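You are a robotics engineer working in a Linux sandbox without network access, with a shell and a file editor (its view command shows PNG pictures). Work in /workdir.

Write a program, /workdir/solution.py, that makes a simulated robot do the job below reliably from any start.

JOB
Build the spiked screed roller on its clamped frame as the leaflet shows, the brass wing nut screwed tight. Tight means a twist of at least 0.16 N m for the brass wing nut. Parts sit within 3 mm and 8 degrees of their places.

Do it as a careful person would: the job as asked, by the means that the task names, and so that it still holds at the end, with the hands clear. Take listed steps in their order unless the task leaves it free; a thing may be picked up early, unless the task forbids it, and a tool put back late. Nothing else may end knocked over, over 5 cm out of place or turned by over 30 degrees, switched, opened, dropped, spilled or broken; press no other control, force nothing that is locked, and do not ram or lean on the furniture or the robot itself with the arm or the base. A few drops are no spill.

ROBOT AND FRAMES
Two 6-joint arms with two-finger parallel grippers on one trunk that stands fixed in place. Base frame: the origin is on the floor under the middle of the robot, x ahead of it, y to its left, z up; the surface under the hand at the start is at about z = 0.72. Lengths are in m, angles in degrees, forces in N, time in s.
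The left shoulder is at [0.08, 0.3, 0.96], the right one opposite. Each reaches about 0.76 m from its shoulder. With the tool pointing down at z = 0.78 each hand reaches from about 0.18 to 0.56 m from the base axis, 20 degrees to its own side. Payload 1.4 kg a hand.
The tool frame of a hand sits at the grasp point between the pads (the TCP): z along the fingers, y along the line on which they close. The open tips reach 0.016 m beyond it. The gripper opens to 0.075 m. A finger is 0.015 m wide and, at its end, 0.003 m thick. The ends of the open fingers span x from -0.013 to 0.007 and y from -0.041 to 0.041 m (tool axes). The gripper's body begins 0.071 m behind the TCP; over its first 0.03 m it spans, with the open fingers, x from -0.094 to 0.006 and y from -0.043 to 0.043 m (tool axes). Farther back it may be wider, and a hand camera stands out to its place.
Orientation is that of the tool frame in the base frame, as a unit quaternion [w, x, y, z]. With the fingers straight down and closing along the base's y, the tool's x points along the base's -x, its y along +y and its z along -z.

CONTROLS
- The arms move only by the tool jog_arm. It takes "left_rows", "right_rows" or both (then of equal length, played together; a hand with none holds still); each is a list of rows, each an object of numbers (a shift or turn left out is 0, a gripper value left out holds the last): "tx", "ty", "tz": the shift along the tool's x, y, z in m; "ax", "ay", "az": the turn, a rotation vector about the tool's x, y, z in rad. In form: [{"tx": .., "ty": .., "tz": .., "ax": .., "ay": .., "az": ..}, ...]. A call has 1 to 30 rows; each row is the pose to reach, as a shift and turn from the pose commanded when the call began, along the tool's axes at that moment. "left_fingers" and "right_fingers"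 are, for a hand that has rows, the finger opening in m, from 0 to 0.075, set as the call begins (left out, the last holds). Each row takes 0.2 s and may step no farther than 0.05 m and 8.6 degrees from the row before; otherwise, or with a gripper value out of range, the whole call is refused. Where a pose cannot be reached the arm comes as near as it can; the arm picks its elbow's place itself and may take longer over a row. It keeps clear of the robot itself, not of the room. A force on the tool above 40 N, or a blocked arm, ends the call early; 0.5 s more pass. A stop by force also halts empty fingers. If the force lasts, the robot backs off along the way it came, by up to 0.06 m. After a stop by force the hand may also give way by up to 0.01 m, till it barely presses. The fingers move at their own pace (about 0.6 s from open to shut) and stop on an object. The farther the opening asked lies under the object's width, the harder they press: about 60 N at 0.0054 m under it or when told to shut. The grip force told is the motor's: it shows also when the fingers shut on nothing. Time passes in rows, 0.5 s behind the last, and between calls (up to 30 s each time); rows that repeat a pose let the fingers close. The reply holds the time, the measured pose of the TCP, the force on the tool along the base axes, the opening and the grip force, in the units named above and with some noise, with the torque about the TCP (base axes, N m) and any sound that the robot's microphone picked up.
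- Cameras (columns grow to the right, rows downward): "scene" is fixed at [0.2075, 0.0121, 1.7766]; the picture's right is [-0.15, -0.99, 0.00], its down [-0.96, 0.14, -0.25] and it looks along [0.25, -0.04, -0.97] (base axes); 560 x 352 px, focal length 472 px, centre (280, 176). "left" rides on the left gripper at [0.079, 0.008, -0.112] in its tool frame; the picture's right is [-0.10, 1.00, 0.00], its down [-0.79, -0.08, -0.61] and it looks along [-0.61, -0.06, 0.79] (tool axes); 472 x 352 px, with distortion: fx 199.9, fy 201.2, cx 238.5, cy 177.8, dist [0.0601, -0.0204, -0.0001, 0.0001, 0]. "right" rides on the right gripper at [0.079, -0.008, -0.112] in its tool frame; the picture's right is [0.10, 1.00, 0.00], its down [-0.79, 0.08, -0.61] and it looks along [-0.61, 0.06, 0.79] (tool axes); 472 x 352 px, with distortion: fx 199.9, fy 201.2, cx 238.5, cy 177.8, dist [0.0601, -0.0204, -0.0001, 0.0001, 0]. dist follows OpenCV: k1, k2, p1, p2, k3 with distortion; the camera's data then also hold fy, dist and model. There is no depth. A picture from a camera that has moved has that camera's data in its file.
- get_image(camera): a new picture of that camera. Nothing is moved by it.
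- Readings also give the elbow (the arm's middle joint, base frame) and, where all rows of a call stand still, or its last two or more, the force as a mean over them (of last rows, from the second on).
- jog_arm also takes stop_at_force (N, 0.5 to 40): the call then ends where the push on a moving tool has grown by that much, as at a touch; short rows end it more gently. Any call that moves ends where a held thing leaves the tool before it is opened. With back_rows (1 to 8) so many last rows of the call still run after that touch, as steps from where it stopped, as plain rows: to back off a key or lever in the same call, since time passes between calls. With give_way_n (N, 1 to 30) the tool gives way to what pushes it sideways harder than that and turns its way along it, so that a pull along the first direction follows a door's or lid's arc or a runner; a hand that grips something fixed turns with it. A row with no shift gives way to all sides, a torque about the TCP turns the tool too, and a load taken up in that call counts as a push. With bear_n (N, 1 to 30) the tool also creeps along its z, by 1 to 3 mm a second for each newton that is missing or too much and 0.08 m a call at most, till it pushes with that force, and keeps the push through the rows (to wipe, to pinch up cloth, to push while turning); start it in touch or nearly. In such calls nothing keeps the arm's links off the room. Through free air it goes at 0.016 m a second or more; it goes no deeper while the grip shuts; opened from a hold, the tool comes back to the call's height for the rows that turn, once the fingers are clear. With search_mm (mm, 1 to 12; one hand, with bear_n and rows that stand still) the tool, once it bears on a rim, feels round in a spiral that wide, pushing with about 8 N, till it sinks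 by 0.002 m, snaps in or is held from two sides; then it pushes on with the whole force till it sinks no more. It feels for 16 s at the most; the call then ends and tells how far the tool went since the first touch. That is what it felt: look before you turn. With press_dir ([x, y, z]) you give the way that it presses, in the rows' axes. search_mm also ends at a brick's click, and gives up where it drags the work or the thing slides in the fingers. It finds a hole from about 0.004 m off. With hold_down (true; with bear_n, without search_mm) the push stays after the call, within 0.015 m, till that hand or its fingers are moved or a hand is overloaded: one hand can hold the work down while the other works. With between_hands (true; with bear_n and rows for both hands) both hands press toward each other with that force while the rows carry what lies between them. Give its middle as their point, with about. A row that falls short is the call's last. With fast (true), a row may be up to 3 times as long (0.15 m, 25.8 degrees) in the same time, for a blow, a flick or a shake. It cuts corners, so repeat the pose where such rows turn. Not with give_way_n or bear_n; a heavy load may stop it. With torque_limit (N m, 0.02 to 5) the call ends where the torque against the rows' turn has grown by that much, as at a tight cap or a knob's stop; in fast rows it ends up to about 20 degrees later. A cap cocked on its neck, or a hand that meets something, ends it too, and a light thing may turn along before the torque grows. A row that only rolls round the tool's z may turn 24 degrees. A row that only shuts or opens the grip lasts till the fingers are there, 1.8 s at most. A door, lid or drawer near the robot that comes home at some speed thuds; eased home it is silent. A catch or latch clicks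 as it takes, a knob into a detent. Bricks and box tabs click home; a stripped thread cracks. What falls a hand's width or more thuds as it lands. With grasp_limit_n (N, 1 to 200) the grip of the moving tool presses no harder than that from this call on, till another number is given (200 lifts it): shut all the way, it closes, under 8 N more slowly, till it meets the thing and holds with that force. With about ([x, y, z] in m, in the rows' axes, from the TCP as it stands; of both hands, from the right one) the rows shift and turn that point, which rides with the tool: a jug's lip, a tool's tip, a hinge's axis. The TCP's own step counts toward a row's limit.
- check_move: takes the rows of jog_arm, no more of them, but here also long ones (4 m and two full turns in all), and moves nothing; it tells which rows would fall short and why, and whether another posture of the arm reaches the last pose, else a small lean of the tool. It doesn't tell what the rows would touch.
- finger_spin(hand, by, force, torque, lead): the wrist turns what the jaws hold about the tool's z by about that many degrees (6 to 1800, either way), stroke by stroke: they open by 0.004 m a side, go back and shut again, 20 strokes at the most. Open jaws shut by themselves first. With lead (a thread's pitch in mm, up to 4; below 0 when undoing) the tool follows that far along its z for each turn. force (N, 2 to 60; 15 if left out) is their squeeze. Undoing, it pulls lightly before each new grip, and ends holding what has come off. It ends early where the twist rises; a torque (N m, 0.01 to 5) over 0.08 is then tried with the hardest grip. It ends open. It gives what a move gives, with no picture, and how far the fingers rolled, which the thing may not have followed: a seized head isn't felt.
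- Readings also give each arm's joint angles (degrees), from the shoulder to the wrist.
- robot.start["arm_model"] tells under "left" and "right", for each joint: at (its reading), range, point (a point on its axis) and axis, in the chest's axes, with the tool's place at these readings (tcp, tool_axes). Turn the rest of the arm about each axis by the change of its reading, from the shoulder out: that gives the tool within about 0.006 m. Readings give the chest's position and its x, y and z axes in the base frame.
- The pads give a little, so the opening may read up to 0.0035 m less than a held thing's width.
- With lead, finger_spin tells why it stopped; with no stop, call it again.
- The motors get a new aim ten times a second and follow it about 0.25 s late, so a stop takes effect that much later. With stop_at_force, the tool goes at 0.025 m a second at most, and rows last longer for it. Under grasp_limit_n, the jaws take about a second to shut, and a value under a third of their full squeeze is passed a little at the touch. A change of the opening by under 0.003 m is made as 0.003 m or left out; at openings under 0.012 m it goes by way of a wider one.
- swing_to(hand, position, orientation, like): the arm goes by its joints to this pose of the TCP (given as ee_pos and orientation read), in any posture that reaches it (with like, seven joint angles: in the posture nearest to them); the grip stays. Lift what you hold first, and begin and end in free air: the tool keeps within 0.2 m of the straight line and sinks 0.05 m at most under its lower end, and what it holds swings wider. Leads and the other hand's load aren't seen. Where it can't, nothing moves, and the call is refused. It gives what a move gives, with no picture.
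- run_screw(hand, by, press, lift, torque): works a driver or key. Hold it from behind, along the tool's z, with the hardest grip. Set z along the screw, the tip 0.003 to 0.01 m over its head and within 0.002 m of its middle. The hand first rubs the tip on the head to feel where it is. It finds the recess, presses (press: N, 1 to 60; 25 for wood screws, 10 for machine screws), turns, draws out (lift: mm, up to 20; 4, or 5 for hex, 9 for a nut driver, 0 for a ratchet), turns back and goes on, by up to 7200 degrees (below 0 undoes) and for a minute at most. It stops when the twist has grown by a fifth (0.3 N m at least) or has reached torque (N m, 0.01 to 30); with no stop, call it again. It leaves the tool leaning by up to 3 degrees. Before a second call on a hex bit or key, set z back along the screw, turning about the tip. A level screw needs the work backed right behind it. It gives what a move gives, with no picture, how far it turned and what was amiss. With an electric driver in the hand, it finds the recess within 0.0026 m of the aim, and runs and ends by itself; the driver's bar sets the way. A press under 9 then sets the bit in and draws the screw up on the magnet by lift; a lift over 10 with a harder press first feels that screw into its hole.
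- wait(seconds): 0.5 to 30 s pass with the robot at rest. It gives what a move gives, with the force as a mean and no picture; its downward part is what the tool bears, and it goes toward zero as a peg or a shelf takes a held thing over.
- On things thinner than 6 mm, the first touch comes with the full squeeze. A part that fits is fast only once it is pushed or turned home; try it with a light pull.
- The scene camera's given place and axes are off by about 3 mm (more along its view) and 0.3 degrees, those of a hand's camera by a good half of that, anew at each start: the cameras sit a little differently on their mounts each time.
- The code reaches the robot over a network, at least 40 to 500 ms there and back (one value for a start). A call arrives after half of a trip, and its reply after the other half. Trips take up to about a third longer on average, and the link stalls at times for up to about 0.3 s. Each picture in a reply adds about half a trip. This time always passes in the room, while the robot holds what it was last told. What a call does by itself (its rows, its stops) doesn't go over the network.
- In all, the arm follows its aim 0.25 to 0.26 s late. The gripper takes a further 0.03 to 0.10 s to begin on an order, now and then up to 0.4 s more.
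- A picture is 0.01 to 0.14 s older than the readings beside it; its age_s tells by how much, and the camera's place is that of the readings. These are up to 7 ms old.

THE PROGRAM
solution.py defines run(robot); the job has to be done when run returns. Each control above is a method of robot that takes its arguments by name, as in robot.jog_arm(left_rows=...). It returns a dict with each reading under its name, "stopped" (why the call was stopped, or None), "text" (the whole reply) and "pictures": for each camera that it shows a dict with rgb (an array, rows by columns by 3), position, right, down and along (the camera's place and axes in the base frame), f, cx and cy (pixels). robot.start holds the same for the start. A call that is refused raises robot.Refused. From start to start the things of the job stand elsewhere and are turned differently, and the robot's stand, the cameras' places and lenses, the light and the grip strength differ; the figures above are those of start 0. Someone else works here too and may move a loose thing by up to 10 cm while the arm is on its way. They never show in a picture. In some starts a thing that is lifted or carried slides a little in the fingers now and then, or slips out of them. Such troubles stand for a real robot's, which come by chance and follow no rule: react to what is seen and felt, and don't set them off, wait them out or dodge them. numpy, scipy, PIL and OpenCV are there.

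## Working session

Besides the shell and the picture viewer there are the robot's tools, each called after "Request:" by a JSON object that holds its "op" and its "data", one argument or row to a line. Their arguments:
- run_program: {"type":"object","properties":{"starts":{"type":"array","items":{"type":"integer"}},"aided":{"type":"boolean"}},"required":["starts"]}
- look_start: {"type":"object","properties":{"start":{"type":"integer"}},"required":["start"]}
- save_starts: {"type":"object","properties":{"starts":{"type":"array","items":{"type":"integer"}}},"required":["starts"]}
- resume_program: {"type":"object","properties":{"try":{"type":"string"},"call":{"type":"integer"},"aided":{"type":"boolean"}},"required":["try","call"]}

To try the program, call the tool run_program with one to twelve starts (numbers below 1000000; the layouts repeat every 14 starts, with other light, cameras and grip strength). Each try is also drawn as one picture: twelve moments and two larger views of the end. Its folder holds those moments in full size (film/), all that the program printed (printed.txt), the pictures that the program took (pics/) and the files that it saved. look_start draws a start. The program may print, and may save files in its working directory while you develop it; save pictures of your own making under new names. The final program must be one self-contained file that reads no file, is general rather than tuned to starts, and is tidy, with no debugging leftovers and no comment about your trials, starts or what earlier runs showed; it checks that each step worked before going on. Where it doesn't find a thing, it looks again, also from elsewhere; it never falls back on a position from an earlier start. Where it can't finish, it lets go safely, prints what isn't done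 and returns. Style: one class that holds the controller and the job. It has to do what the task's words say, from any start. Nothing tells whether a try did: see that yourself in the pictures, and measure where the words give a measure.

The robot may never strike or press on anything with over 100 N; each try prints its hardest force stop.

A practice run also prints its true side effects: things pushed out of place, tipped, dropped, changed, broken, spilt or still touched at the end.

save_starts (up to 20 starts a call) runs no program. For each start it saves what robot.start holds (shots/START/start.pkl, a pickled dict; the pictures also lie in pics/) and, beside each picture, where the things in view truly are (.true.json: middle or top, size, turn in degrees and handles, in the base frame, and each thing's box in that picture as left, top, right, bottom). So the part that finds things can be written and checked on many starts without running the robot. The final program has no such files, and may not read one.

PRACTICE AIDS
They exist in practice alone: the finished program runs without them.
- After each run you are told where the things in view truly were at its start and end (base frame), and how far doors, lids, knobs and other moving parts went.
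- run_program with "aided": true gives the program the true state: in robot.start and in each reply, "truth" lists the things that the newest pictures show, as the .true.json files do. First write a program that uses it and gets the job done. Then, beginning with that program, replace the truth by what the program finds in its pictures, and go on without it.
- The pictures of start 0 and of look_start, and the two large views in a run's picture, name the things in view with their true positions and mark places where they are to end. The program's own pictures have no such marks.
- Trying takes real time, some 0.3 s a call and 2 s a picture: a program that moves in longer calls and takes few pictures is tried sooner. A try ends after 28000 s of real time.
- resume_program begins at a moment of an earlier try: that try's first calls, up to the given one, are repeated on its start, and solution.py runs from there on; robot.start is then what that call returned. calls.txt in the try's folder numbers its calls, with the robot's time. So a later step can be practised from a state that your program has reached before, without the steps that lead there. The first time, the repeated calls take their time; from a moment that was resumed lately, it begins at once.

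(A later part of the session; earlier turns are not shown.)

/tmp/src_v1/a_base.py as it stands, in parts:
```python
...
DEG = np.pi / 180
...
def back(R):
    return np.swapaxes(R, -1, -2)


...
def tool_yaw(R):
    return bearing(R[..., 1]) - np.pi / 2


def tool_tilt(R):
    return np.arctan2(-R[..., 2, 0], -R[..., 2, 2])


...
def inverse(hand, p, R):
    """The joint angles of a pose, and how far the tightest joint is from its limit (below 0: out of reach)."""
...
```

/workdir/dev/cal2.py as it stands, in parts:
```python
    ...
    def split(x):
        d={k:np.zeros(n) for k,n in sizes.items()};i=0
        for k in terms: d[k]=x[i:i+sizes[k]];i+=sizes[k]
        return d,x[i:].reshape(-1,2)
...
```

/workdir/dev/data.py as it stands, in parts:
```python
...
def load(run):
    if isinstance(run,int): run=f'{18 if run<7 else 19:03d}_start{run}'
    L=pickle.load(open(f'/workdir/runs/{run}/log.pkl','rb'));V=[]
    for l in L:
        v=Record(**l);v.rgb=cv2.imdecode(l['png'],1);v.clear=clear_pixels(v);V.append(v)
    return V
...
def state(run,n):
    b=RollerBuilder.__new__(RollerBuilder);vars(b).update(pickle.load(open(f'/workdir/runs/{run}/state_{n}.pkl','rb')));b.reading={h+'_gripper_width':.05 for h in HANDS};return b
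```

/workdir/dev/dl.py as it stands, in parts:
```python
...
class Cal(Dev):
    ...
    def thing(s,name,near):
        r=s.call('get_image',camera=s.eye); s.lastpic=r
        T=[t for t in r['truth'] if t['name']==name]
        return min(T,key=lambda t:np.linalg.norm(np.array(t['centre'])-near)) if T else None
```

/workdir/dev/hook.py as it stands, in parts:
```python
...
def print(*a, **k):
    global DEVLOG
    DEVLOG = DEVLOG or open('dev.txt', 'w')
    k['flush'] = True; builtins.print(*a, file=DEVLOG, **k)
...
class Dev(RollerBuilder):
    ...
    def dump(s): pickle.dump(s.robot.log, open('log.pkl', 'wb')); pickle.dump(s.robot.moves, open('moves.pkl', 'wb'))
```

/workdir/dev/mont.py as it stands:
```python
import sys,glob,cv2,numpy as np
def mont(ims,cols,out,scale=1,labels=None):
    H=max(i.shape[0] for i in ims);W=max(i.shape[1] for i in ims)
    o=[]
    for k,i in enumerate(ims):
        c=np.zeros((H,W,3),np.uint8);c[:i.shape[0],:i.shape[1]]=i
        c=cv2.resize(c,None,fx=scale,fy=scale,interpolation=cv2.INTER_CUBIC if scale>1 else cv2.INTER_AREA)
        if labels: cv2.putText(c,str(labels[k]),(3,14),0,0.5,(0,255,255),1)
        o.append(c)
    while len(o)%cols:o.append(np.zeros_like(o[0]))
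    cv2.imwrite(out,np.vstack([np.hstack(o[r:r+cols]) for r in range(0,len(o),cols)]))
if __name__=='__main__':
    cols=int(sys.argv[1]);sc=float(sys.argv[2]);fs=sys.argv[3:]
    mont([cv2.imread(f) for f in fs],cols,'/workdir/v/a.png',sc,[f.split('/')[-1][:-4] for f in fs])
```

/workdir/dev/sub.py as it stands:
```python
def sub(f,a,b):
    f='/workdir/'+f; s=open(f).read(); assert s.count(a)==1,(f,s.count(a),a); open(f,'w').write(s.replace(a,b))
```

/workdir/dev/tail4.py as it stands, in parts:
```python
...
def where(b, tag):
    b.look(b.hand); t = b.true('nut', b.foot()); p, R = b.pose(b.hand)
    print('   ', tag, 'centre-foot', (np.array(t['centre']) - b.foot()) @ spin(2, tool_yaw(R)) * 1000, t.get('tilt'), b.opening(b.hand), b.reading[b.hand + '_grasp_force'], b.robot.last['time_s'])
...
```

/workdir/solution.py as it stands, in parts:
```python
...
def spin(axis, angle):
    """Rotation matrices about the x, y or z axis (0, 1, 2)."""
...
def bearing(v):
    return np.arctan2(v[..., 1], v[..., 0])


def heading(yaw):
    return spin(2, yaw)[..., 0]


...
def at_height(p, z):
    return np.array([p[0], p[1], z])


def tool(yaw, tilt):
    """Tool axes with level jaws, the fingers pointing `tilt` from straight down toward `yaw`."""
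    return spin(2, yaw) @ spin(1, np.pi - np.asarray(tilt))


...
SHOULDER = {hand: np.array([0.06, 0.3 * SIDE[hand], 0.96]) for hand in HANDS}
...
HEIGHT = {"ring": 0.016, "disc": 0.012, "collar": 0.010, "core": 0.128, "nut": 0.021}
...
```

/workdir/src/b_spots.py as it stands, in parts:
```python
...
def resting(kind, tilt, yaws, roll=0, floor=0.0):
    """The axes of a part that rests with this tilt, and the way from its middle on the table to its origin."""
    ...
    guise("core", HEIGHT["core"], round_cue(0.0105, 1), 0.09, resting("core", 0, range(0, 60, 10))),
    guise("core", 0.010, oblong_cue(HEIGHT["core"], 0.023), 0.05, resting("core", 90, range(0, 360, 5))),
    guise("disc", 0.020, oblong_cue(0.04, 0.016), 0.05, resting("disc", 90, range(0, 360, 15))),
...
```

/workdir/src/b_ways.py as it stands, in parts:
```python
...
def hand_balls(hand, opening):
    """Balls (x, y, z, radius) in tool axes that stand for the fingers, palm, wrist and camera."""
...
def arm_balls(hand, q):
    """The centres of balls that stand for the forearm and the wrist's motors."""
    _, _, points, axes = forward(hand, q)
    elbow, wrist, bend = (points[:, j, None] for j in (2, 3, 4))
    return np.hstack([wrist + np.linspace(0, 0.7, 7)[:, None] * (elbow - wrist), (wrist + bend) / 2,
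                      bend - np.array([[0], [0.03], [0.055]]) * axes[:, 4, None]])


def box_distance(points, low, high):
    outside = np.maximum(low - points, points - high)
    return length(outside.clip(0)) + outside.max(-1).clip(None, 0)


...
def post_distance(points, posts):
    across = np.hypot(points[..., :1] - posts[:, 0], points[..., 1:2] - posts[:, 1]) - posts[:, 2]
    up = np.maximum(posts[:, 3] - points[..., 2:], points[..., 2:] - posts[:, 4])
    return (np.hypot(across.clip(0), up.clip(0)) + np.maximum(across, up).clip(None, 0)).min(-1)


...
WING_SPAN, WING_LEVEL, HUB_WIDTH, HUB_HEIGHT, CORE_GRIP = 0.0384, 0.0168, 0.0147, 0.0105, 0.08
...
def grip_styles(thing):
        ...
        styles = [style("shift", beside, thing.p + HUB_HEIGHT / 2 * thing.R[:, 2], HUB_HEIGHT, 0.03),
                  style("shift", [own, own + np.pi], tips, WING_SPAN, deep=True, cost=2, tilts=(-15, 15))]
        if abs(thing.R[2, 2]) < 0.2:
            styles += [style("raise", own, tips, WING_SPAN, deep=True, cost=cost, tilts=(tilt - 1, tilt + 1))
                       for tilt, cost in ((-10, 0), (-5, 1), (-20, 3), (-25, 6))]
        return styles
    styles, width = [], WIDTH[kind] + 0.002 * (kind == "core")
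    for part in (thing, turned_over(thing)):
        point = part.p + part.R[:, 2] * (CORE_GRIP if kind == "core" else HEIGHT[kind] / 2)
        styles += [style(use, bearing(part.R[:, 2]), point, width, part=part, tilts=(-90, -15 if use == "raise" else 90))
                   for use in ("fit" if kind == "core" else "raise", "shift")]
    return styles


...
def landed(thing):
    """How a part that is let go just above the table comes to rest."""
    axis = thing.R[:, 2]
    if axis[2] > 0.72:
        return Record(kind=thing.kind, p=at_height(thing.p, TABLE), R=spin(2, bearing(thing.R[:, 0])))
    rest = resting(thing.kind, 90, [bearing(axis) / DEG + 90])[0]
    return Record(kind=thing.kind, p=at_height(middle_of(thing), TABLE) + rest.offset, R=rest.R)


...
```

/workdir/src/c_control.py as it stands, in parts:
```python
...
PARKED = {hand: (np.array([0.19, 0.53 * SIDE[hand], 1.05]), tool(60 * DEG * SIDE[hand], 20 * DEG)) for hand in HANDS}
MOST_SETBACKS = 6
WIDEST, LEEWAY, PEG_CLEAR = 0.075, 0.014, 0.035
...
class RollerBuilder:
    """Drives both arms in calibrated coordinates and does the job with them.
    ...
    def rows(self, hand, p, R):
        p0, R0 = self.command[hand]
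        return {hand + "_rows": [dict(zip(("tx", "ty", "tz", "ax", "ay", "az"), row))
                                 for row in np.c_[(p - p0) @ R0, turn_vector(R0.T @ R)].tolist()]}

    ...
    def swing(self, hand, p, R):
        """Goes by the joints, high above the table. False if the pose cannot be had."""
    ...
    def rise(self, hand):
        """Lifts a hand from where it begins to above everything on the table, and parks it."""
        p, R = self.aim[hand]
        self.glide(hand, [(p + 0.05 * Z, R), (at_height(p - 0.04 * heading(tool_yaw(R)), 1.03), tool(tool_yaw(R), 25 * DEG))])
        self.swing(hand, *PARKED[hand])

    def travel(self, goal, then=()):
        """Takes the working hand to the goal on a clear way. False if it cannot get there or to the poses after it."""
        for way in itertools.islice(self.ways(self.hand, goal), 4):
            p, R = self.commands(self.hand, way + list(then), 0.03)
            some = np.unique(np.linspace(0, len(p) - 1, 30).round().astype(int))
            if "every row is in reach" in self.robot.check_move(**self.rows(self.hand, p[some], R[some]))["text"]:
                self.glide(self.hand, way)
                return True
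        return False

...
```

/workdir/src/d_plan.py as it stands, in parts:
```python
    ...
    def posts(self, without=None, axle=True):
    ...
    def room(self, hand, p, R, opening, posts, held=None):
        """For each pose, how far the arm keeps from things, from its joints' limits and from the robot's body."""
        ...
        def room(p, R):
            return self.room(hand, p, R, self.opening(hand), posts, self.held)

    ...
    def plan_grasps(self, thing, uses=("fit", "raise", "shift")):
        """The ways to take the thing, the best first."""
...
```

```bash
cd /workdir && sed -n '/DROP collar/,/SEATED collar.*llar/p' runs/053_start29/dev.txt | cut -c1-230 | grep -v -E "searched|checkpoint|NOT SEATED" | head -70; ls runs/053_start29
```

```text
[802 1074s] DROP collar [ 336.8 -137.6  918.3]
  HEARD 803 thud
Setback: a move was stopped: dropped
[902 1158s]    truth collar {(0.334, -0.139, 0.725): 0} found [(array([ 335.5, -137.3,  725. ]), np.True_, 4.4, 0.54)]
  CHECK 904 right hand would fall short: row 7, 8, 9, 10, 11, 12, 13, 14, 15, 16, 17, 18, 19, 20, 21 (row 7: the arm would meet the robot's body; short by 0.006 m and 1.0 degrees; another posture of the arm reach
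  CHECK 905 right hand would fall short: row 8, 9, 10, 11, 12, 13, 14, 15, 16, 17, 18, 19, 20, 21, 22 (row 8: the arm would meet the robot's body; short by 0.011 m and 2.0 degrees; another posture of the arm reac
  CHECK 906 right hand would fall short: row 9, 10, 11, 12, 13, 14, 15, 16, 17, 18, 19, 20, 21, 22 (row 9: the arm would meet the robot's body; short by 0.022 m and 4.0 degrees; another posture of the arm reaches
  CHECK 907 right hand would fall short: row 9, 10, 11, 12, 13, 14, 15, 16, 17, 18, 19, 20, 21, 22 (row 9: the arm would meet the robot's body; short by 0.024 m and 5.0 degrees; another posture of the arm reaches
  CHECK 908 right hand would fall short: row 8, 9, 10, 11, 12, 13, 14, 15, 16, 17, 18, 19, 20, 21 (row 8: the arm would meet the robot's body; short by 0.027 m and 6.0 degrees; another posture of the arm reaches 
  CHECK 909 right hand would fall short: row 8, 9, 10, 11, 12, 13, 14, 15, 16, 17, 18, 19, 20, 21, 22 (row 8: the arm would meet the robot's body; short by 0.025 m and 6.0 degrees; another posture of the arm reac
  CHECK 910 right hand would fall short: row 8, 9, 10, 11, 12, 13, 14, 15, 16, 17, 18, 19, 20, 21, 22 (row 8: the arm would meet the robot's body; short by 0.007 m and 2.0 degrees; another posture of the arm reac
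  CHECK 911 right hand would fall short: row 9, 10, 11, 12, 13, 14, 15, 16, 17, 18, 19, 20, 21, 22 (row 9: the arm would meet the robot's body; short by 0.017 m and 4.0 degrees; another posture of the arm reaches
  CHECK 912 right hand would fall short: row 7, 8, 9, 10, 11, 12, 13, 14, 15, 16, 17, 18, 19, 20, 21 (row 7: the arm would meet the robot's body; short by 0.013 m and 3.0 degrees; another posture of the arm reach
  CHECK 913 right hand would fall short: row 8, 9, 10, 11, 12, 13, 14, 15, 16, 17, 18, 19, 20, 21, 22 (row 8: the arm would meet the robot's body; short by 0.023 m and 5.0 degrees; another posture of the arm reac
  CHECK 914 right hand would fall short: row 9, 10, 11, 12, 13, 14, 15, 16, 17, 18, 19, 20, 21, 22 (row 9: the arm would meet the robot's body; short by 0.031 m and 6.0 degrees; another posture of the arm reaches
  CHECK 915 right hand would fall short: row 9, 10, 11, 12, 13, 14, 15, 16, 17, 18, 19, 20, 21, 22, 23 (row 9: the arm would meet the robot's body; short by 0.013 m and 3.0 degrees; another posture of the arm rea
  CHECK 916 right hand would fall short: row 16, 17, 18, 19, 20, 21, 22 (row 16: the arm would meet the robot's body; short by 0.016 m and 1.0 degrees; another posture of the arm reaches the last pose)
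  CHECK 917 right hand would fall short: row 17, 18, 19, 20, 21, 22, 23 (row 17: the arm would meet the robot's body; short by 0.013 m and 1.0 degrees; another posture of the arm reaches the last pose)
  CHECK 918 right hand would fall short: row 18, 19, 20, 21, 22, 23 (row 18: the arm would meet the robot's body; short by 0.027 m and 0.0 degrees; another posture of the arm reaches the last pose)
  CHECK 919 right hand would fall short: row 18, 19, 20, 21, 22, 23, 24 (row 18: the arm would meet the robot's body; short by 0.012 m and 1.0 degrees; another posture of the arm reaches the last pose)
  CHECK 920 right hand would fall short: row 7, 8, 9, 10, 11, 12, 13, 14, 15, 16, 17, 18, 19, 20, 21 (row 7: the arm would meet the robot's body; short by 0.019 m and 3.0 degrees; another posture of the arm reach
  CHECK 921 right hand would fall short: row 8, 9, 10, 11, 12, 13, 14, 15, 16, 17, 18, 19, 20, 21, 22 (row 8: the arm would meet the robot's body; short by 0.026 m and 5.0 degrees; another posture of the arm reac
  CHECK 922 right hand would fall short: row 8, 9, 10, 11, 12, 13, 14, 15, 16, 17, 18, 19, 20, 21, 22 (row 8: the arm would meet the robot's body; short by 0.006 m and 1.0 degrees; another posture of the arm reac
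  CHECK 923 right hand would fall short: row 10, 11, 12, 13, 14, 15, 16, 17, 18, 19, 20, 21, 22, 23, 24 (row 10: the arm would meet the robot's body; short by 0.023 m and 4.0 degrees; another posture of the arm r
  CHECK 924 right hand would fall short: row 17, 18, 19, 20, 21, 22 (row 17: the arm would meet the robot's body; short by 0.022 m and 2.0 degrees; another posture of the arm reaches the last pose)
  CHECK 925 right hand would fall short: row 18, 19, 20, 21, 22, 23 (row 18: the arm would meet the robot's body; short by 0.012 m and 0.0 degrees; another posture of the arm reaches the last pose)
  CHECK 926 right hand would fall short: row 18, 19, 20, 21, 22, 23 (row 18: the arm would meet the robot's body; short by 0.022 m and 1.0 degrees; another posture of the arm reaches the last pose)
  CHECK 927 right hand would fall short: row 19, 20, 21, 22, 23, 24 (row 19: the arm would meet the robot's body; short by 0.021 m and 2.0 degrees; another posture of the arm reaches the last pose)
  CHECK 928 right hand would fall short: row 7, 8, 9, 10, 11, 12, 13, 14, 15, 16, 17, 18, 19, 20, 21 (row 7: the arm would meet the robot's body; short by 0.02 m and 3.0 degrees; another posture of the arm reache
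  CHECK 929 right hand would fall short: row 8, 9, 10, 11, 12, 13, 14, 15, 16, 17, 18, 19, 20, 21, 22 (row 8: the arm would meet the robot's body; short by 0.026 m and 4.0 degrees; another posture of the arm reac
  CHECK 930 right hand would fall short: row 9, 10, 11, 12, 13, 14, 15, 16, 17, 18, 19, 20, 21, 22, 23 (row 9: the arm would meet the robot's body; short by 0.021 m and 3.0 degrees; another posture of the arm rea
  CHECK 931 right hand would fall short: row 10, 11, 12, 13, 14, 15, 16, 17, 18, 19, 20, 21, 22, 23, 24 (row 10: the arm would meet the robot's body; short by 0.019 m and 3.0 degrees; another posture of the arm r
  CHECK 932 right hand would fall short: row 7, 8, 9, 10, 11, 12, 13, 14, 15, 16, 17, 18, 19, 20, 21, 22 (row 7: the arm would meet the robot's body; short by 0.008 m and 2.0 degrees; another posture of the arm r
  CHECK 933 right hand would fall short: row 8, 9, 10, 11, 12, 13, 14, 15, 16, 17, 18, 19, 20, 21, 22 (row 8: the arm would meet the robot's body; short by 0.014 m and 2.0 degrees; another posture of the arm reac
  CHECK 934 right hand would fall short: row 9, 10, 11, 12, 13, 14, 15, 16, 17, 18, 19, 20, 21, 22, 23 (row 9: the arm would meet the robot's body; short by 0.021 m and 4.0 degrees; another posture of the arm rea
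  CHECK 935 right hand would fall short: row 10, 11, 12, 13, 14, 15, 16, 17, 18, 19, 20, 21, 22, 23, 24 (row 10: the arm would meet the robot's body; short by 0.025 m and 5.0 degrees; another posture of the arm r
Setback: the collar cannot be reached
[1029 1248s]    truth collar {(0.334, -0.139, 0.725): 0} found [(array([ 335.3, -137.2,  725. ]), np.True_, 4.0, 0.52)]
  CHECK 1031 right hand would fall short: row 7, 8, 9, 10, 11, 12, 13, 14, 15, 16, 17, 18, 19, 20, 21 (row 7: the arm would meet the robot's body; short by 0.006 m and 1.0 degrees; another posture of the arm reach
  CHECK 1032 right hand would fall short: row 8, 9, 10, 11, 12, 13, 14, 15, 16, 17, 18, 19, 20, 21, 22 (row 8: the arm would meet the robot's body; short by 0.011 m and 2.0 degrees; another posture of the arm reac
  CHECK 1033 right hand would fall short: row 9, 10, 11, 12, 13, 14, 15, 16, 17, 18, 19, 20, 21, 22 (row 9: the arm would meet the robot's body; short by 0.022 m and 4.0 degrees; another posture of the arm reaches
  CHECK 1034 right hand would fall short: row 9, 10, 11, 12, 13, 14, 15, 16, 17, 18, 19, 20, 21, 22 (row 9: the arm would meet the robot's body; short by 0.024 m and 5.0 degrees; another posture of the arm reaches
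  CHECK 1035 right hand would fall short: row 7, 8, 9, 10, 11, 12, 13, 14, 15, 16, 17, 18, 19, 20, 21 (row 7: the arm would meet the robot's body; short by 0.013 m and 3.0 degrees; another posture of the arm reach
  CHECK 1036 right hand would fall short: row 8, 9, 10, 11, 12, 13, 14, 15, 16, 17, 18, 19, 20, 21, 22 (row 8: the arm would meet the robot's body; short by 0.024 m and 5.0 degrees; another posture of the arm reac
  CHECK 1037 right hand would fall short: row 9, 10, 11, 12, 13, 14, 15, 16, 17, 18, 19, 20, 21, 22 (row 9: the arm would meet the robot's body; short by 0.031 m and 6.0 degrees; another posture of the arm reaches
  CHECK 1038 right hand would fall short: row 9, 10, 11, 12, 13, 14, 15, 16, 17, 18, 19, 20, 21, 22, 23 (row 9: the arm would meet the robot's body; short by 0.013 m and 3.0 degrees; another posture of the arm rea
  CHECK 1039 right hand would fall short: row 8, 9, 10, 11, 12, 13, 14, 15, 16, 17, 18, 19, 20, 21 (row 8: the arm would meet the robot's body; short by 0.027 m and 6.0 degrees; another posture of the arm reaches 
  CHECK 1040 right hand would fall short: row 8, 9, 10, 11, 12, 13, 14, 15, 16, 17, 18, 19, 20, 21, 22 (row 8: the arm would meet the robot's body; short by 0.007 m and 2.0 degrees; another posture of the arm reac
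  CHECK 1041 right hand would fall short: row 9, 10, 11, 12, 13, 14, 15, 16, 17, 18, 19, 20, 21, 22 (row 9: the arm would meet the robot's body; short by 0.016 m and 3.0 degrees; another posture of the arm reaches
  CHECK 1042 right hand would fall short: row 9, 10, 11, 12, 13, 14, 15, 16, 17, 18, 19, 20, 21, 22, 23 (row 9: the arm would meet the robot's body; short by 0.018 m and 4.0 degrees; another posture of the arm rea
  CHECK 1043 right hand would fall short: row 16, 17, 18, 19, 20, 21, 22 (row 16: the arm would meet the robot's body; short by 0.016 m and 1.0 degrees; another posture of the arm reaches the last pose)
  CHECK 1044 right hand would fall short: row 17, 18, 19, 20, 21, 22, 23 (row 17: the arm would meet the robot's body; short by 0.013 m and 1.0 degrees; another posture of the arm reaches the last pose)
  CHECK 1045 right hand would fall short: row 18, 19, 20, 21, 22, 23 (row 18: the arm would meet the robot's body; short by 0.027 m and 0.0 degrees; another posture of the arm reaches the last pose)
  CHECK 1046 right hand would fall short: row 18, 19, 20, 21, 22, 23, 24 (row 18: the arm would meet the robot's body; short by 0.012 m and 1.0 degrees; another posture of the arm reaches the last pose)
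[1048 1262s] approach collar right fit yaw 60 tilt 40 cost 2.9 [ 335.3 -137.2  720. ]
[1049 1262s] locate True score 0.52/0.52 moved [2.  1.9 0. ] vs truth [4.2 1.7 0. ] tilt 0/0
[1057 1271s] picked close look 0.54 [-0.   0.2 -0.1] widths [0.0166] lead [ 0.4 -0.4 -1.2]
[1061 1274s] held ['0.59'] change [-0.   0.6  0.1] [ 0. -0.  0.] vs truth [ 5.8  2.2 -0.2] tilt 0/1
[1064 1283s] sweep collar right [ 2.   0.  -9.7] yaw 31 off 1 tilt 40 axle 0.56 at 1.6
[1068 1292s] slid on *-20 t3.5,2.2 t3.3,-3.6 to 0.9140 of 0.9140 in 4 calls
[1073 1295s] SEATED collar [('0.40', array([-1. ,  1.6,  0.5]))] [(0.908, 'disc'), (0.919, 'llar')]
calls.txt
dev.txt
film
film.png
log.pkl
moves.pkl
pics
printed.txt
solution.py
state_1073.pkl
state_1113.pkl
state_116.pkl
state_1261.pkl
state_133.pkl
state_258.pkl
state_330.pkl
state_360.pkl
state_392.pkl
state_422.pkl
state_449.pkl
state_463.pkl
state_597.pkl
state_624.pkl
state_651.pkl
state_667.pkl
state_789.pkl
state_804.pkl
state_85.pkl
state_935.pkl
```

```bash
cd /workdir && cat > /tmp/t.py <<'EOF'
exec(open('/workdir/dev/data.py').read())
b=state('053_start29',935)
th=[t for t in b.loose if t.kind=='collar'][0]
P=b.plan_grasps(th);print(len(P))
for r in (0,1,3,7,15,31,63,127):
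    if r<len(P):
        g=P[r];ps=np.array([g.view,g.ready,g.p]);R=np.array([g.R]*3);room=b.room(g.hand,ps,R,g.opening,b.posts(th))
        print(r,g.hand,g.use,'cost %.1f yaw %.0f tilt %.0f'%(g.cost,tool_yaw(g.R)/DEG,tool_tilt(g.R)/DEG),room.body*1000,(inverse(g.hand,ps,R)[0]/DEG).round().tolist())
EOF
python /tmp/t.py; grep -h "CHECK" runs/051*/dev.txt runs/04[3-9]*/dev.txt | sed -e 's/.*(row [0-9]*: //' | cut -c1-40 | sort | uniq -c; grep -c CHECK runs/051*/dev.txt runs/04[3-9]*/dev.txt; tail -30 runs/051_start26/dev.txt | cut -c1-200
```

```text
195
0 right fit cost 1.5 yaw 30 tilt 40 [23.29 46.37 41.96] [[31.0, -5.0, 158.0, -14.0, 1.0, 1.0], [31.0, 18.0, 155.0, -33.0, 0.0, 1.0], [31.0, 26.0, 155.0, -42.0, 0.0, 1.0]]
1 right fit cost 1.7 yaw 40 tilt 45 [39.38 36.88 34.73] [[25.0, -5.0, 163.0, -22.0, -11.0, -11.0], [27.0, 20.0, 159.0, -43.0, -9.0, -10.0], [27.0, 30.0, 159.0, -52.0, -9.0, -10.0]]
3 right fit cost 1.8 yaw 30 tilt 45 [19.93 28.46 26.75] [[31.0, -6.0, 164.0, -23.0, 1.0, 1.0], [31.0, 20.0, 160.0, -45.0, 1.0, 1.0], [31.0, 30.0, 159.0, -54.0, 1.0, 1.0]]
7 right fit cost 2.3 yaw -30 tilt 45 [11.93 39.55 50.19] [[54.0, 16.0, 132.0, 26.0, 45.0, 81.0], [48.0, 26.0, 136.0, 6.0, 44.0, 73.0], [48.0, 32.0, 136.0, 0.0, 44.0, 73.0]]
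15 right fit cost 3.0 yaw 20 tilt 45 [ 5.18 24.29 22.37] [[37.0, -5.0, 163.0, -21.0, 12.0, 12.0], [35.0, 20.0, 159.0, -43.0, 11.0, 11.0], [35.0, 29.0, 159.0, -52.0, 11.0, 11.0]]
31 right fit cost 3.9 yaw -30 tilt 40 [15.29 41.27 46.64] [[51.0, 14.0, 132.0, 26.0, 39.0, 78.0], [45.0, 25.0, 135.0, 8.0, 38.0, 70.0], [45.0, 30.0, 135.0, 2.0, 38.0, 70.0]]
63 right fit cost 4.5 yaw 10 tilt 45 [-4.43 24.34 21.72] [[43.0, -3.0, 159.0, -17.0, 23.0, 25.0], [39.0, 20.0, 157.0, -38.0, 20.0, 21.0], [39.0, 29.0, 157.0, -47.0, 20.0, 21.0]]
127 right fit cost 8.2 yaw 20 tilt 50 [2.63 8.25 8.25] [[39.0, -4.0, 167.0, -32.0, 14.0, 12.0], [36.0, 24.0, 163.0, -56.0, 12.0, 10.0], [36.0, 35.0, 162.0, -66.0, 12.0, 10.0]]
     33 joint 6 at its end (1 is at the shoulder
     73 the arm would meet the robot's body; sho
runs/051_start14/dev.txt:2
runs/051_start23/dev.txt:0
runs/051_start24/dev.txt:12
runs/051_start25/dev.txt:0
runs/051_start26/dev.txt:29
runs/051_start27/dev.txt:0
runs/043_start1/dev.txt:11
runs/043_start2/dev.txt:4
runs/043_start3/dev.txt:28
runs/043_start4/dev.txt:12
runs/044_start2/dev.txt:0
runs/045_start4/dev.txt:0
runs/046_start4/dev.txt:0
runs/047_start5/dev.txt:0
runs/047_start6/dev.txt:0
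runs/047_start7/dev.txt:4
runs/047_start8/dev.txt:4
runs/048_start7/dev.txt:0
runs/049_start7/dev.txt:0
    self.step()
    ~~~~~~~~~^^
  File "solution.py", line 1748, in step
    self.add(ORDER[len(self.built)])
    ~~~~~~~~^^^^^^^^^^^^^^^^^^^^^^^^
  File "solution.py", line 1861, in add
    RollerBuilder.add(s, kind); s.checkpoint()
    ~~~~~~~~~~~~~~~~~^^^^^^^^^
  File "solution.py", line 1736, in add
    self.fetch(kind)
    ~~~~~~~~~~^^^^^^
  File "solution.py", line 1427, in fetch
    grasp = self.approach(things)
  File "solution.py", line 1832, in approach
    g = RollerBuilder.approach(s, things); s.say('approach', g.thing.kind, g.hand, g.use, 'yaw %.0f tilt %.0f cost %.1f' % (tool_yaw(g.R) / DEG, tool_tilt(g.R) / DEG, g.cost), g.thing.p * 1000); retur
  File "solution.py", line 1307, in approach
    self.use(grasp.hand)
    ~~~~~~~~^^^^^^^^^^^^
  File "solution.py", line 987, in use
    if self.hand not in (None, hand) and not self.travel(PARKED[self.hand]):
                                             ~~~~~~~~~~~^^^^^^^^^^^^^^^^^^^
  File "solution.py", line 978, in travel
    p, R = self.commands(self.hand, way + list(then), 0.03)
           ~~~~~~~~~~~~~^^^^^^^^^^^^^^^^^^^^^^^^^^^^^^^^^^^
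  File "solution.py", line 904, in commands
    return np.concatenate([leg[0] for leg in legs]), np.concatenate([leg[1] for leg in legs])
           ~~~~~~~~~~~~~~^^^^^^^^^^^^^^^^^^^^^^^^^^
ValueError: need at least one array to concatenate

END built 11 tight False cpu 82
```

```bash
cd /workdir && cat > /tmp/e.py <<'EOF'
import sys; sys.path.insert(0,'/workdir/dev')
from sub import sub
sub('src/b_spots.py', 'resting("core", 90, range(0, 360, 5))', 'resting("core", 90, range(0, 360, 5), 30)')
sub('src/b_ways.py', '''(CORE_GRIP if kind == "core" else HEIGHT[kind] / 2)''', '''min(HEIGHT[kind] / 2, 0.055)''')
sub('src/b_ways.py', '''[bearing(axis) / DEG + 90])[0]''', '''[bearing(axis) / DEG + 90], 30 * (thing.kind == "core"))[0]''')
sub('src/c_control.py', 'MOST_SETBACKS = 6', 'MOST_SETBACKS = 9')
EOF
python /tmp/e.py; cat > dev/tail6.py <<'EOF'
def run(robot):
    b = RollerBuilder(robot); rng = np.random.default_rng(1); out = []
    hand = 'right'
    b.rise('left'); b.rise('right'); b.swing(hand, np.array([.42, -.3, .97]), tool(0, 30 * DEG))
    while len(out) < 1500:
        sw = rng.uniform(-70, 100) * DEG; p = at_height(SHOULDER[hand] + rng.uniform(.13, .42) * heading(sw), rng.choice([.735, .76, .82, .9, .99]))
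        R = tool(sw + rng.uniform(-110, 110) * DEG, rng.uniform(-25, 62) * DEG) @ spin(2, rng.choice([0, 0, 0, 0, 0, 0, 45, -45, 90, -90]) * DEG)
        q, m = inverse(hand, p, R)
        if m < 4 * DEG or p[0] < .12: continue
        balls = hand_balls(hand, .05); arm = arm_balls(hand, q[None])[0]
        pts = np.vstack([balls[:, :3] @ R.T + p, arm]); rad = np.r_[balls[:, 3], np.full(len(arm), .034)]
        body = (box_distance(pts, np.array([-1, -0.42, 0.8]), np.array([0.145, 0.42, 0.96])) - rad).min()
        if body < -.05 or body > .09: continue
        far = at_height(SHOULDER[hand] + .42 * heading(sw), .93); Rf = tool(sw, 30 * DEG)
        try: t = robot.check_move(**b.rows(hand, np.array([far, p]), np.array([Rf, R])))['text']
        except robot.Refused as e: t = 'REFUSED ' + str(e)
        out.append((p, R, q, body, t))
    pickle.dump(out, open('checks.pkl', 'wb'))
EOF
cat src/*.py dev/hook.py dev/tail6.py > solution.py
```

```text
(no output)
```

Request:
{"op": "run_program", "data": {
  "starts": [0],
  "aided": true
}}

```text
start 0: the program ran to its end; ended at 213 s after 1505 calls; force stops 0; side effects: none; picture: runs/054_start0/film.png
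truly, at the start (base frame, m): six-sided core middle [0.508, -0.156, 0.798], turned -96.0 degrees; spike ring middle [0.308, -0.086, 0.728], turned 174.0 degrees; spike ring middle [0.394, -0.1, 0.728], turned -7.0 degrees; spike ring middle [0.439, 0.061, 0.728], turned -27.0 degrees; spike ring middle [0.443, 0.186, 0.728], turned -119.0 degrees; spike ring middle [0.33, 0.232, 0.728], turned 45.0 degrees; spike ring middle [0.539, 0.131, 0.728], turned -2.0 degrees; spike ring middle [0.633, 0.009, 0.728], turned 121.0 degrees; spike ring middle [0.645, 0.155, 0.728], turned -83.0 degrees; end disc middle [0.574, -0.259, 0.726], turned 6.0 degrees; end disc middle [0.433, -0.184, 0.726], turned 179.0 degrees; steel collar middle [0.424, -0.308, 0.725], turned -45.0 degrees; brass wing nut middle [0.434, -0.378, 0.728], turned 26.0 degrees; square walnut block middle [0.413, 0.342, 0.73], turned -91.0 degrees; short walnut block middle [0.343, 0.325, 0.73], turned -91.0 degrees; short walnut block middle [0.483, 0.325, 0.73], turned -89.0 degrees
truly, at the end (base frame, m): six-sided core middle [0.508, -0.156, 0.798], turned -96.0 degrees; spike ring middle [0.308, -0.086, 0.728], turned 174.0 degrees; spike ring middle [0.394, -0.1, 0.728], turned -7.0 degrees; spike ring middle [0.439, 0.061, 0.728], turned -27.0 degrees; spike ring middle [0.443, 0.186, 0.728], turned -119.0 degrees; spike ring middle [0.33, 0.232, 0.728], turned 45.0 degrees; spike ring middle [0.539, 0.131, 0.728], turned -2.0 degrees; spike ring middle [0.633, 0.009, 0.728], turned 121.0 degrees; spike ring middle [0.645, 0.155, 0.728], turned -83.0 degrees; end disc middle [0.574, -0.259, 0.726], turned 6.0 degrees; end disc middle [0.433, -0.184, 0.726], turned 179.0 degrees; steel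 collar middle [0.424, -0.308, 0.725], turned -45.0 degrees; brass wing nut middle [0.434, -0.378, 0.728], turned 26.0 degrees; peg block middle [0.508, -0.156, 0.74], turned -96.0 degrees; oak sample middle [0.568, -0.425, 0.728], turned -3.0 degrees; blue mailer left inner wall middle [0.396, -0.514, 0.721], turned to -0.0 degrees (shut 90.0, open 0.0)
truly, parts that move: blue mailer left inner wall turns from 90 (shut) to 0 (open) degrees: -0 at the start, -0 to -0 on the way, -0 at the end; blue mailer left wall top turns from 90 (shut) to 0 (open) degrees: -0 at the start, -0 to -0 on the way, -0 at the end
```

```bash
cd /workdir; cat > /tmp/t.py <<'EOF'
exec(open('/workdir/dev/data.py').read())
import re,collections
D=pickle.load(open('runs/054_start0/checks.pkl','rb'))
print(collections.Counter(re.sub(r'[\d.]+','#',d[4])[:110] for d in D).most_common(8))
print([d[4] for d in D if 'body' in d[4]][:3])
ok=np.array(['every row' in d[4] for d in D]);bad=np.array(["row 2: the arm would meet" in d[4] for d in D]);body=np.array([d[3] for d in D]);q=np.array([d[2] for d in D])/DEG
for lo in np.arange(-.05,.09,.01): s=(body>=lo)&(body<lo+.01);print('%.2f'%lo,ok[s].sum(),bad[s].sum())
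s=bad&(body>.02)
for d in [d for d,x in zip(D,s) if x][:40]: print(d[0],(d[2]/DEG).round(),'%.3f'%d[3],re.findall(r'short by ([\d.]+) m and ([\d.]+)',d[4]))
EOF
python /tmp/t.py
```

```text
[('every row is in reach', 1053), ("right hand would fall short: row # (row #: the arm would meet the robot's body; short by # m and # degrees; no", 439), ("right hand would fall short: row # (row #: the arm would meet the robot's body; short by # m and # degrees; an", 5), ('right hand would fall short: row # (row #: joint # at its end (# is at the shoulder); short by # m and # degre', 3)]
["right hand would fall short: row 2 (row 2: the arm would meet the robot's body; short by 0.038 m and 16.0 degrees; no clear posture reaches the last pose from here)", "right hand would fall short: row 2 (row 2: the arm would meet the robot's body; short by 0.033 m and 5.0 degrees; no clear posture reaches the last pose from here; it does with the tool turned by [-9.0, 12.0, -1.0] degrees about the base axes)", "right hand would fall short: row 2 (row 2: the arm would meet the robot's body; short by 0.07 m and 21.0 degrees; no clear posture reaches the last pose from here)"]
-0.05 15 56
-0.04 20 56
-0.03 32 71
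-0.02 33 61
-0.01 29 66
0.00 60 63
0.01 98 45
0.02 100 14
0.03 121 10
0.04 113 2
0.05 99 0
0.06 129 0
0.07 111 0
0.08 93 0
0.09 0 0
[ 0.23 -0.39  0.76] [-27.   8. 154.  16.  16.  83.] 0.025 [('0.017', '5.0')]
[ 0.19 -0.36  0.99] [  8. -63. 141.  64.  34.  36.] 0.027 [('0.07', '6.0')]
[ 0.23 -0.15  0.73] [ 37.  19. 151.   3. -19. -69.] 0.023 [('0.021', '5.0')]
[ 0.18 -0.43  0.73] [-24.  44. 127.  39.  34.  46.] 0.025 [('0.009', '2.0')]
[ 0.23 -0.27  0.82] [-25.  -1. 154.  33. -20.  73.] 0.026 [('0.008', '3.0')]
[ 0.24 -0.37  0.76] [-11.  11. 151.  22.  25. 102.] 0.035 [('0.006', '2.0')]
[0.25 0.06 0.73] [ 58.  45. 101.  28. -26. -76.] 0.031 [('0.031', '11.0')]
[0.22 0.02 0.76] [ 44.  37. 147. -50. -43.  12.] 0.031 [('0.043', '10.0')]
[ 0.2  -0.06  0.76] [  35.   36.  129.   33.  -59. -111.] 0.023 [('0.032', '12.0')]
[ 0.26 -0.01  0.76] [ 66.  49.  91.  50.  11. -45.] 0.034 [('0.007', '2.0')]
[ 0.22 -0.29  0.73] [  7.  12. 162.   9.  18.  99.] 0.020 [('0.017', '5.0')]
[0.31 0.01 0.73] [ 61.  52.  91.  48.  39. 107.] 0.048 [('0.082', '39.0')]
[ 0.22 -0.27  0.9 ] [ 11. -19. 138.  54.  -1.  -4.] 0.031 [('0.008', '1.0')]
[ 0.21 -0.33  0.9 ] [-17. -21. 139.  56.  -7.  -6.] 0.031 [('0.022', '2.0')]
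[ 0.24 -0.21  0.76] [ 38.  26. 133.  38.  -3. -82.] 0.027 [('0.009', '3.0')]
[0.21 0.03 0.73] [ 45.  45. 118.  16. -61. -89.] 0.034 [('0.027', '9.0')]
[ 0.2  -0.35  0.99] [-31. -61. 140.  60. -16. -17.] 0.041 [('0.043', '3.0')]
[ 0.21 -0.21  0.76] [  1.  18. 153.  17. -16.  65.] 0.024 [('0.004', '1.0')]
[0.24 0.   0.76] [ 61.  35. 111.  28.  -7. -52.] 0.029 [('0.022', '7.0')]
[ 0.18 -0.16  0.99] [ 45. -59. 143.  49.  -7.  -6.] 0.020 [('0.032', '2.0')]
[ 0.19 -0.3   0.9 ] [  0. -32. 145.  56.   2.  10.] 0.021 [('0.052', '4.0')]
[ 0.23 -0.35  0.76] [-38.  18. 149.  20. -11.  59.] 0.034 [('0.005', '1.0')]
[ 0.27 -0.19  0.76] [ 51.  27. 138.  22.  19. -70.] 0.029 [('0.007', '3.0')]
[ 0.22 -0.22  0.99] [ 18. -60. 143.  49. -12. -11.] 0.028 [('0.032', '3.0')]
[ 0.2  -0.27  0.99] [ 51. -40. 134.  72.  41.  25.] 0.037 [('0.034', '3.0')]
[ 0.24 -0.1   0.76] [ 38.  19. 141.  12. -31. -75.] 0.034 [('0.007', '2.0')]
```

```bash
cd /workdir && cat > /tmp/t.py <<'EOF'
exec(open('/workdir/dev/data.py').read())
from scipy.optimize import minimize
D=pickle.load(open('runs/054_start0/checks.pkl','rb'))
D=[d for d in D if 'every row' in d[4] or 'row 2: the arm would meet' in d[4]]
bad=np.array(['every row' not in d[4] for d in D]);P=np.array([d[0] for d in D]);R=np.array([d[1] for d in D]);q=np.array([d[2] for d in D])
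balls=hand_balls('right',.075);arm=arm_balls('right',q)
pts=np.hstack([balls[:,:3]@back(R)+P[:,None],arm]);rad=np.r_[balls[:,3],np.full(arm.shape[1],.034)]
g=np.r_[[0]*180,[1]*31,[2]*5,[3]*4,[4],[5]*7,[6],[7]*3];print(len(g),len(rad))
names='finger palm wrist bar camera forearm link motor'.split()
def dist(x):
    d=box_distance(pts,np.array([-1,-x[1],x[2]]),np.array([x[0],x[1],x[3]]))-rad-x[4:12][g]
    return d
def loss(x,s):
    d=dist(x).min(1);return np.logaddexp(0,np.where(bad,d,-d)/s).mean()
x=np.r_[.145,.42,.8,.96,np.zeros(8)]
for s in (.01,.005):
    x=minimize(lambda y:loss(y/100,s)+1e-3*(y[4:]**2).sum(),x*100,method='Powell',options=dict(maxiter=6,xtol=.02)).x/100
    d=dist(x);m=d.min(1);print(np.round(x,3).tolist(),'wrong',((m<0)!=bad).sum())
for lo in np.arange(-.04,.04,.005): s=(m>=lo)&(m<lo+.005);print('%.3f'%lo,(~bad)[s].sum(),bad[s].sum())
for i in np.flatnonzero(((m<0)!=bad)&(abs(m)>.008))[:50]: k=d[i].argmin();print(bad[i],'%.3f'%m[i],names[g[k]],np.round(pts[i,k],3).tolist(),(q[i]/DEG).round())
EOF
python /tmp/t.py
```

```text
232 232
[0.158, 0.427, 0.688, 0.857, 0.007, -0.0, 0.0, -0.0, 0.005, -0.001, 0.0, 0.002] wrong 66
[0.167, 0.436, 0.606, 0.872, -0.001, -0.002, -0.005, -0.002, -0.004, -0.002, -0.002, -0.001] wrong 81
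-0.040 0 39
-0.035 0 34
-0.030 0 32
-0.025 0 39
-0.020 0 51
-0.015 4 33
-0.010 6 28
-0.005 26 15
-0.000 38 13
0.005 44 4
0.010 103 3
0.015 59 1
0.020 48 2
0.025 58 1
0.030 46 5
0.035 41 2
True 0.101 camera [0.095, -0.329, 0.985] [-46. -65. 148.  43.  20.  14.]
True 0.105 finger [0.173, -0.392, 0.976] [  8. -63. 141.  64.  34.  36.]
True 0.010 finger [0.152, -0.285, 0.881] [ 58. -25. 148.  65.  18. -64.]
True 0.049 finger [0.21, -0.212, 0.893] [ 16. -35. 147.  46.   2.   5.]
True 0.031 finger [0.188, -0.236, 0.892] [ -2. -64. 159.  48. -13. -17.]
True 0.019 finger [0.181, -0.167, 0.883] [ 44. -42. 150.  49.  15.  31.]
False -0.010 camera [0.169, -0.304, 0.871] [ 11.  20. 143.  21. -17. -15.]
False -0.012 finger [0.143, -0.086, 0.859] [ 47. -40. 168.   7. -23.  69.]
True 0.036 finger [0.201, -0.374, 0.861] [ 12.   3. 138.  60.  49.  28.]
True 0.032 finger [0.195, -0.186, 0.883] [ 28. -29. 144.  51.   5.  20.]
True 0.009 finger [0.173, -0.374, 0.877] [-53.  -3. 147.  49. -57. -16.]
False -0.009 camera [0.17, -0.077, 0.873] [ 38.  24. 132.  23.   3.  64.]
True 0.089 camera [0.085, -0.355, 0.973] [-49. -69. 151.  40. -25. -15.]
True 0.023 camera [0.202, 0.097, 0.771] [ 61.  52.  91.  48.  39. 107.]
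True 0.107 camera [0.062, -0.359, 0.99] [-57. -63. 145.  54. -36. -31.]
True 0.044 finger [0.208, -0.233, 0.883] [ 11. -19. 138.  54.  -1.  -4.]
True 0.034 finger [0.199, -0.365, 0.879] [-17. -21. 139.  56.  -7.  -6.]
True 0.047 finger [0.203, -0.152, 0.9] [ 29. -41. 155.  27.  -6.  -8.]
False -0.012 camera [0.162, -0.001, 0.872] [ 46.  36. 127.  18. -15.  87.]
True 0.010 camera [0.033, -0.395, 0.894] [-88. -47. 160.  57. -57. -78.]
True 0.110 finger [0.202, -0.388, 0.975] [-31. -61. 140.  60. -16. -17.]
True 0.105 finger [0.15, -0.134, 0.976] [ 45. -59. 143.  49.  -7.  -6.]
True 0.031 finger [0.162, -0.462, 0.884] [-56. -44. 153.  42. -15. -24.]
True 0.029 finger [0.187, -0.45, 0.884] [-39. -36. 149.  39.  -2.  -3.]
True 0.094 camera [0.09, -0.323, 0.977] [-22. -72. 150.  42.  -5.  -3.]
True 0.021 finger [0.183, -0.337, 0.883] [  0. -32. 145.  56.   2.  10.]
False -0.010 bar [0.152, -0.387, 0.868] [-28.  31. 141.  25.   5. -16.]
True 0.097 camera [0.1, -0.269, 0.98] [ 37. -66. 150.  39.  16.  10.]
True 0.111 finger [0.204, -0.181, 0.976] [ 18. -60. 143.  49. -12. -11.]
True 0.040 finger [0.187, -0.461, 0.892] [-39. -35. 150.  33.   5.   8.]
True 0.092 finger [0.201, -0.246, 0.956] [ 51. -40. 134.  72.  41.  25.]
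True 0.035 finger [0.194, -0.202, 0.892] [  9. -23. 141.  52. -15. -11.]
True 0.009 finger [0.171, -0.172, 0.878] [ 56. -24. 143.  53.  27.  28.]
True 0.049 finger [0.174, -0.478, 0.892] [-51. -39. 153.  32.  -8. -11.]
True 0.014 finger [0.164, -0.425, 0.884] [-51. -61. 158.  49.  15.  20.]
```

```bash
cd /workdir && cat > /tmp/t.py <<'EOF'
exec(open('/workdir/dev/data.py').read())
from scipy.optimize import minimize
D=pickle.load(open('runs/054_start0/checks.pkl','rb'))
D=[d for d in D if 'every row' in d[4] or 'row 2: the arm would meet' in d[4]]
bad=np.array(['every row' not in d[4] for d in D]);P=np.array([d[0] for d in D]);R=np.array([d[1] for d in D]);q=np.array([d[2] for d in D])
balls=hand_balls('right',.075);arm=arm_balls('right',q)
keep=np.r_[np.arange(0,180,4),np.arange(180,232)]
pts=np.hstack([balls[:,:3]@back(R)+P[:,None],arm])[:,keep];rad=np.r_[balls[:,3],np.full(arm.shape[1],.034)][keep]
g=np.r_[[0]*180,[1]*31,[2]*5,[3]*4,[4],[5]*7,[6],[7]*3][keep]
names='finger palm wrist bar camera forearm link motor'.split()
S=SHOULDER['right']
def dist(x):
    a=box_distance(pts,np.array([-1,-x[1],0]),np.array([x[0],x[1],x[2]]))
    b=post_distance(pts,np.array([[x[3],S[1],x[4],0,x[5]]]))
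    return np.stack([a,b],-1)-rad[:,None]
def loss(x,s):
    d=dist(x).min((1,2));return np.logaddexp(0,np.where(bad,d,-d)/s).mean()
x=np.r_[.162,.43,.86,.06,.06,1.0]
for s in (.008,.003):
    x=minimize(lambda y:loss(y/100,s),x*100,method='Powell',options=dict(maxiter=8,xtol=.01)).x/100
    d=dist(x);m=d.min((1,2));print(np.round(x,3).tolist(),'wrong',((m<0)!=bad).sum())
for lo in np.arange(-.03,.04,.005): s=(m>=lo)&(m<lo+.005);print('%.3f'%lo,(~bad)[s].sum(),bad[s].sum())
for i in np.flatnonzero(((m<0)!=bad)&(abs(m)>.006))[:50]: k,w=np.unravel_index(d[i].argmin(),d[i].shape);print(bad[i],'%.3f'%m[i],names[g[k]],w,np.round(pts[i,k],3).tolist(),(q[i]/DEG).round())
EOF
python /tmp/t.py
```

```text
[0.167, 0.434, 0.853, 0.049, 0.066, 1.01] wrong 42
[0.168, 0.434, 0.855, 0.058, 0.059, 1.018] wrong 43
-0.030 0 41
-0.025 0 52
-0.020 0 39
-0.015 2 47
-0.010 3 36
-0.005 14 25
0.000 31 14
0.005 44 8
0.010 47 1
0.015 54 1
0.020 49 0
0.025 106 0
0.030 77 0
0.035 59 0
0.040 62 0
True 0.007 finger 0 [0.174, -0.425, 0.843] [-69.  -4. 152.  18. -36. -66.]
False -0.011 camera 1 [0.121, -0.315, 1.008] [-43. -22. 140.  58.   9.  21.]
True 0.007 finger 1 [0.12, -0.278, 0.933] [ 58. -25. 148.  65.  18. -64.]
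False -0.007 camera 0 [0.177, -0.09, 0.772] [ 47.  28. 142.  -9.  36.  60.]
True 0.014 palm 0 [0.19, 0.07, 0.837] [ 58.  45. 101.  28. -26. -76.]
False -0.010 camera 1 [0.119, -0.322, 1.008] [ 89. -70. 149.  54.  40. -14.]
True 0.009 finger 0 [0.177, 0.131, 0.766] [ 59.  55.  79.  48. -20.  37.]
True 0.010 finger 0 [0.177, 0.048, 0.8] [ 66.  49.  91.  50.  11. -45.]
True 0.018 camera 0 [0.202, 0.097, 0.771] [ 61.  52.  91.  48.  39. 107.]
False -0.008 finger 0 [0.16, -0.037, 0.754] [ 48.  60.  88.  68. -45. -91.]
True 0.007 finger 0 [0.175, -0.163, 0.835] [ 38.  26. 133.  38.  -3. -82.]
False -0.008 finger 0 [0.157, -0.426, 0.721] [-28.  31. 141.  25.   5. -16.]
True 0.007 camera 1 [0.066, -0.286, 1.041] [ 51. -40. 134.  72.  41.  25.]
True 0.009 finger 0 [0.177, -0.097, 0.848] [ 38.  19. 141.  12. -31. -75.]
```

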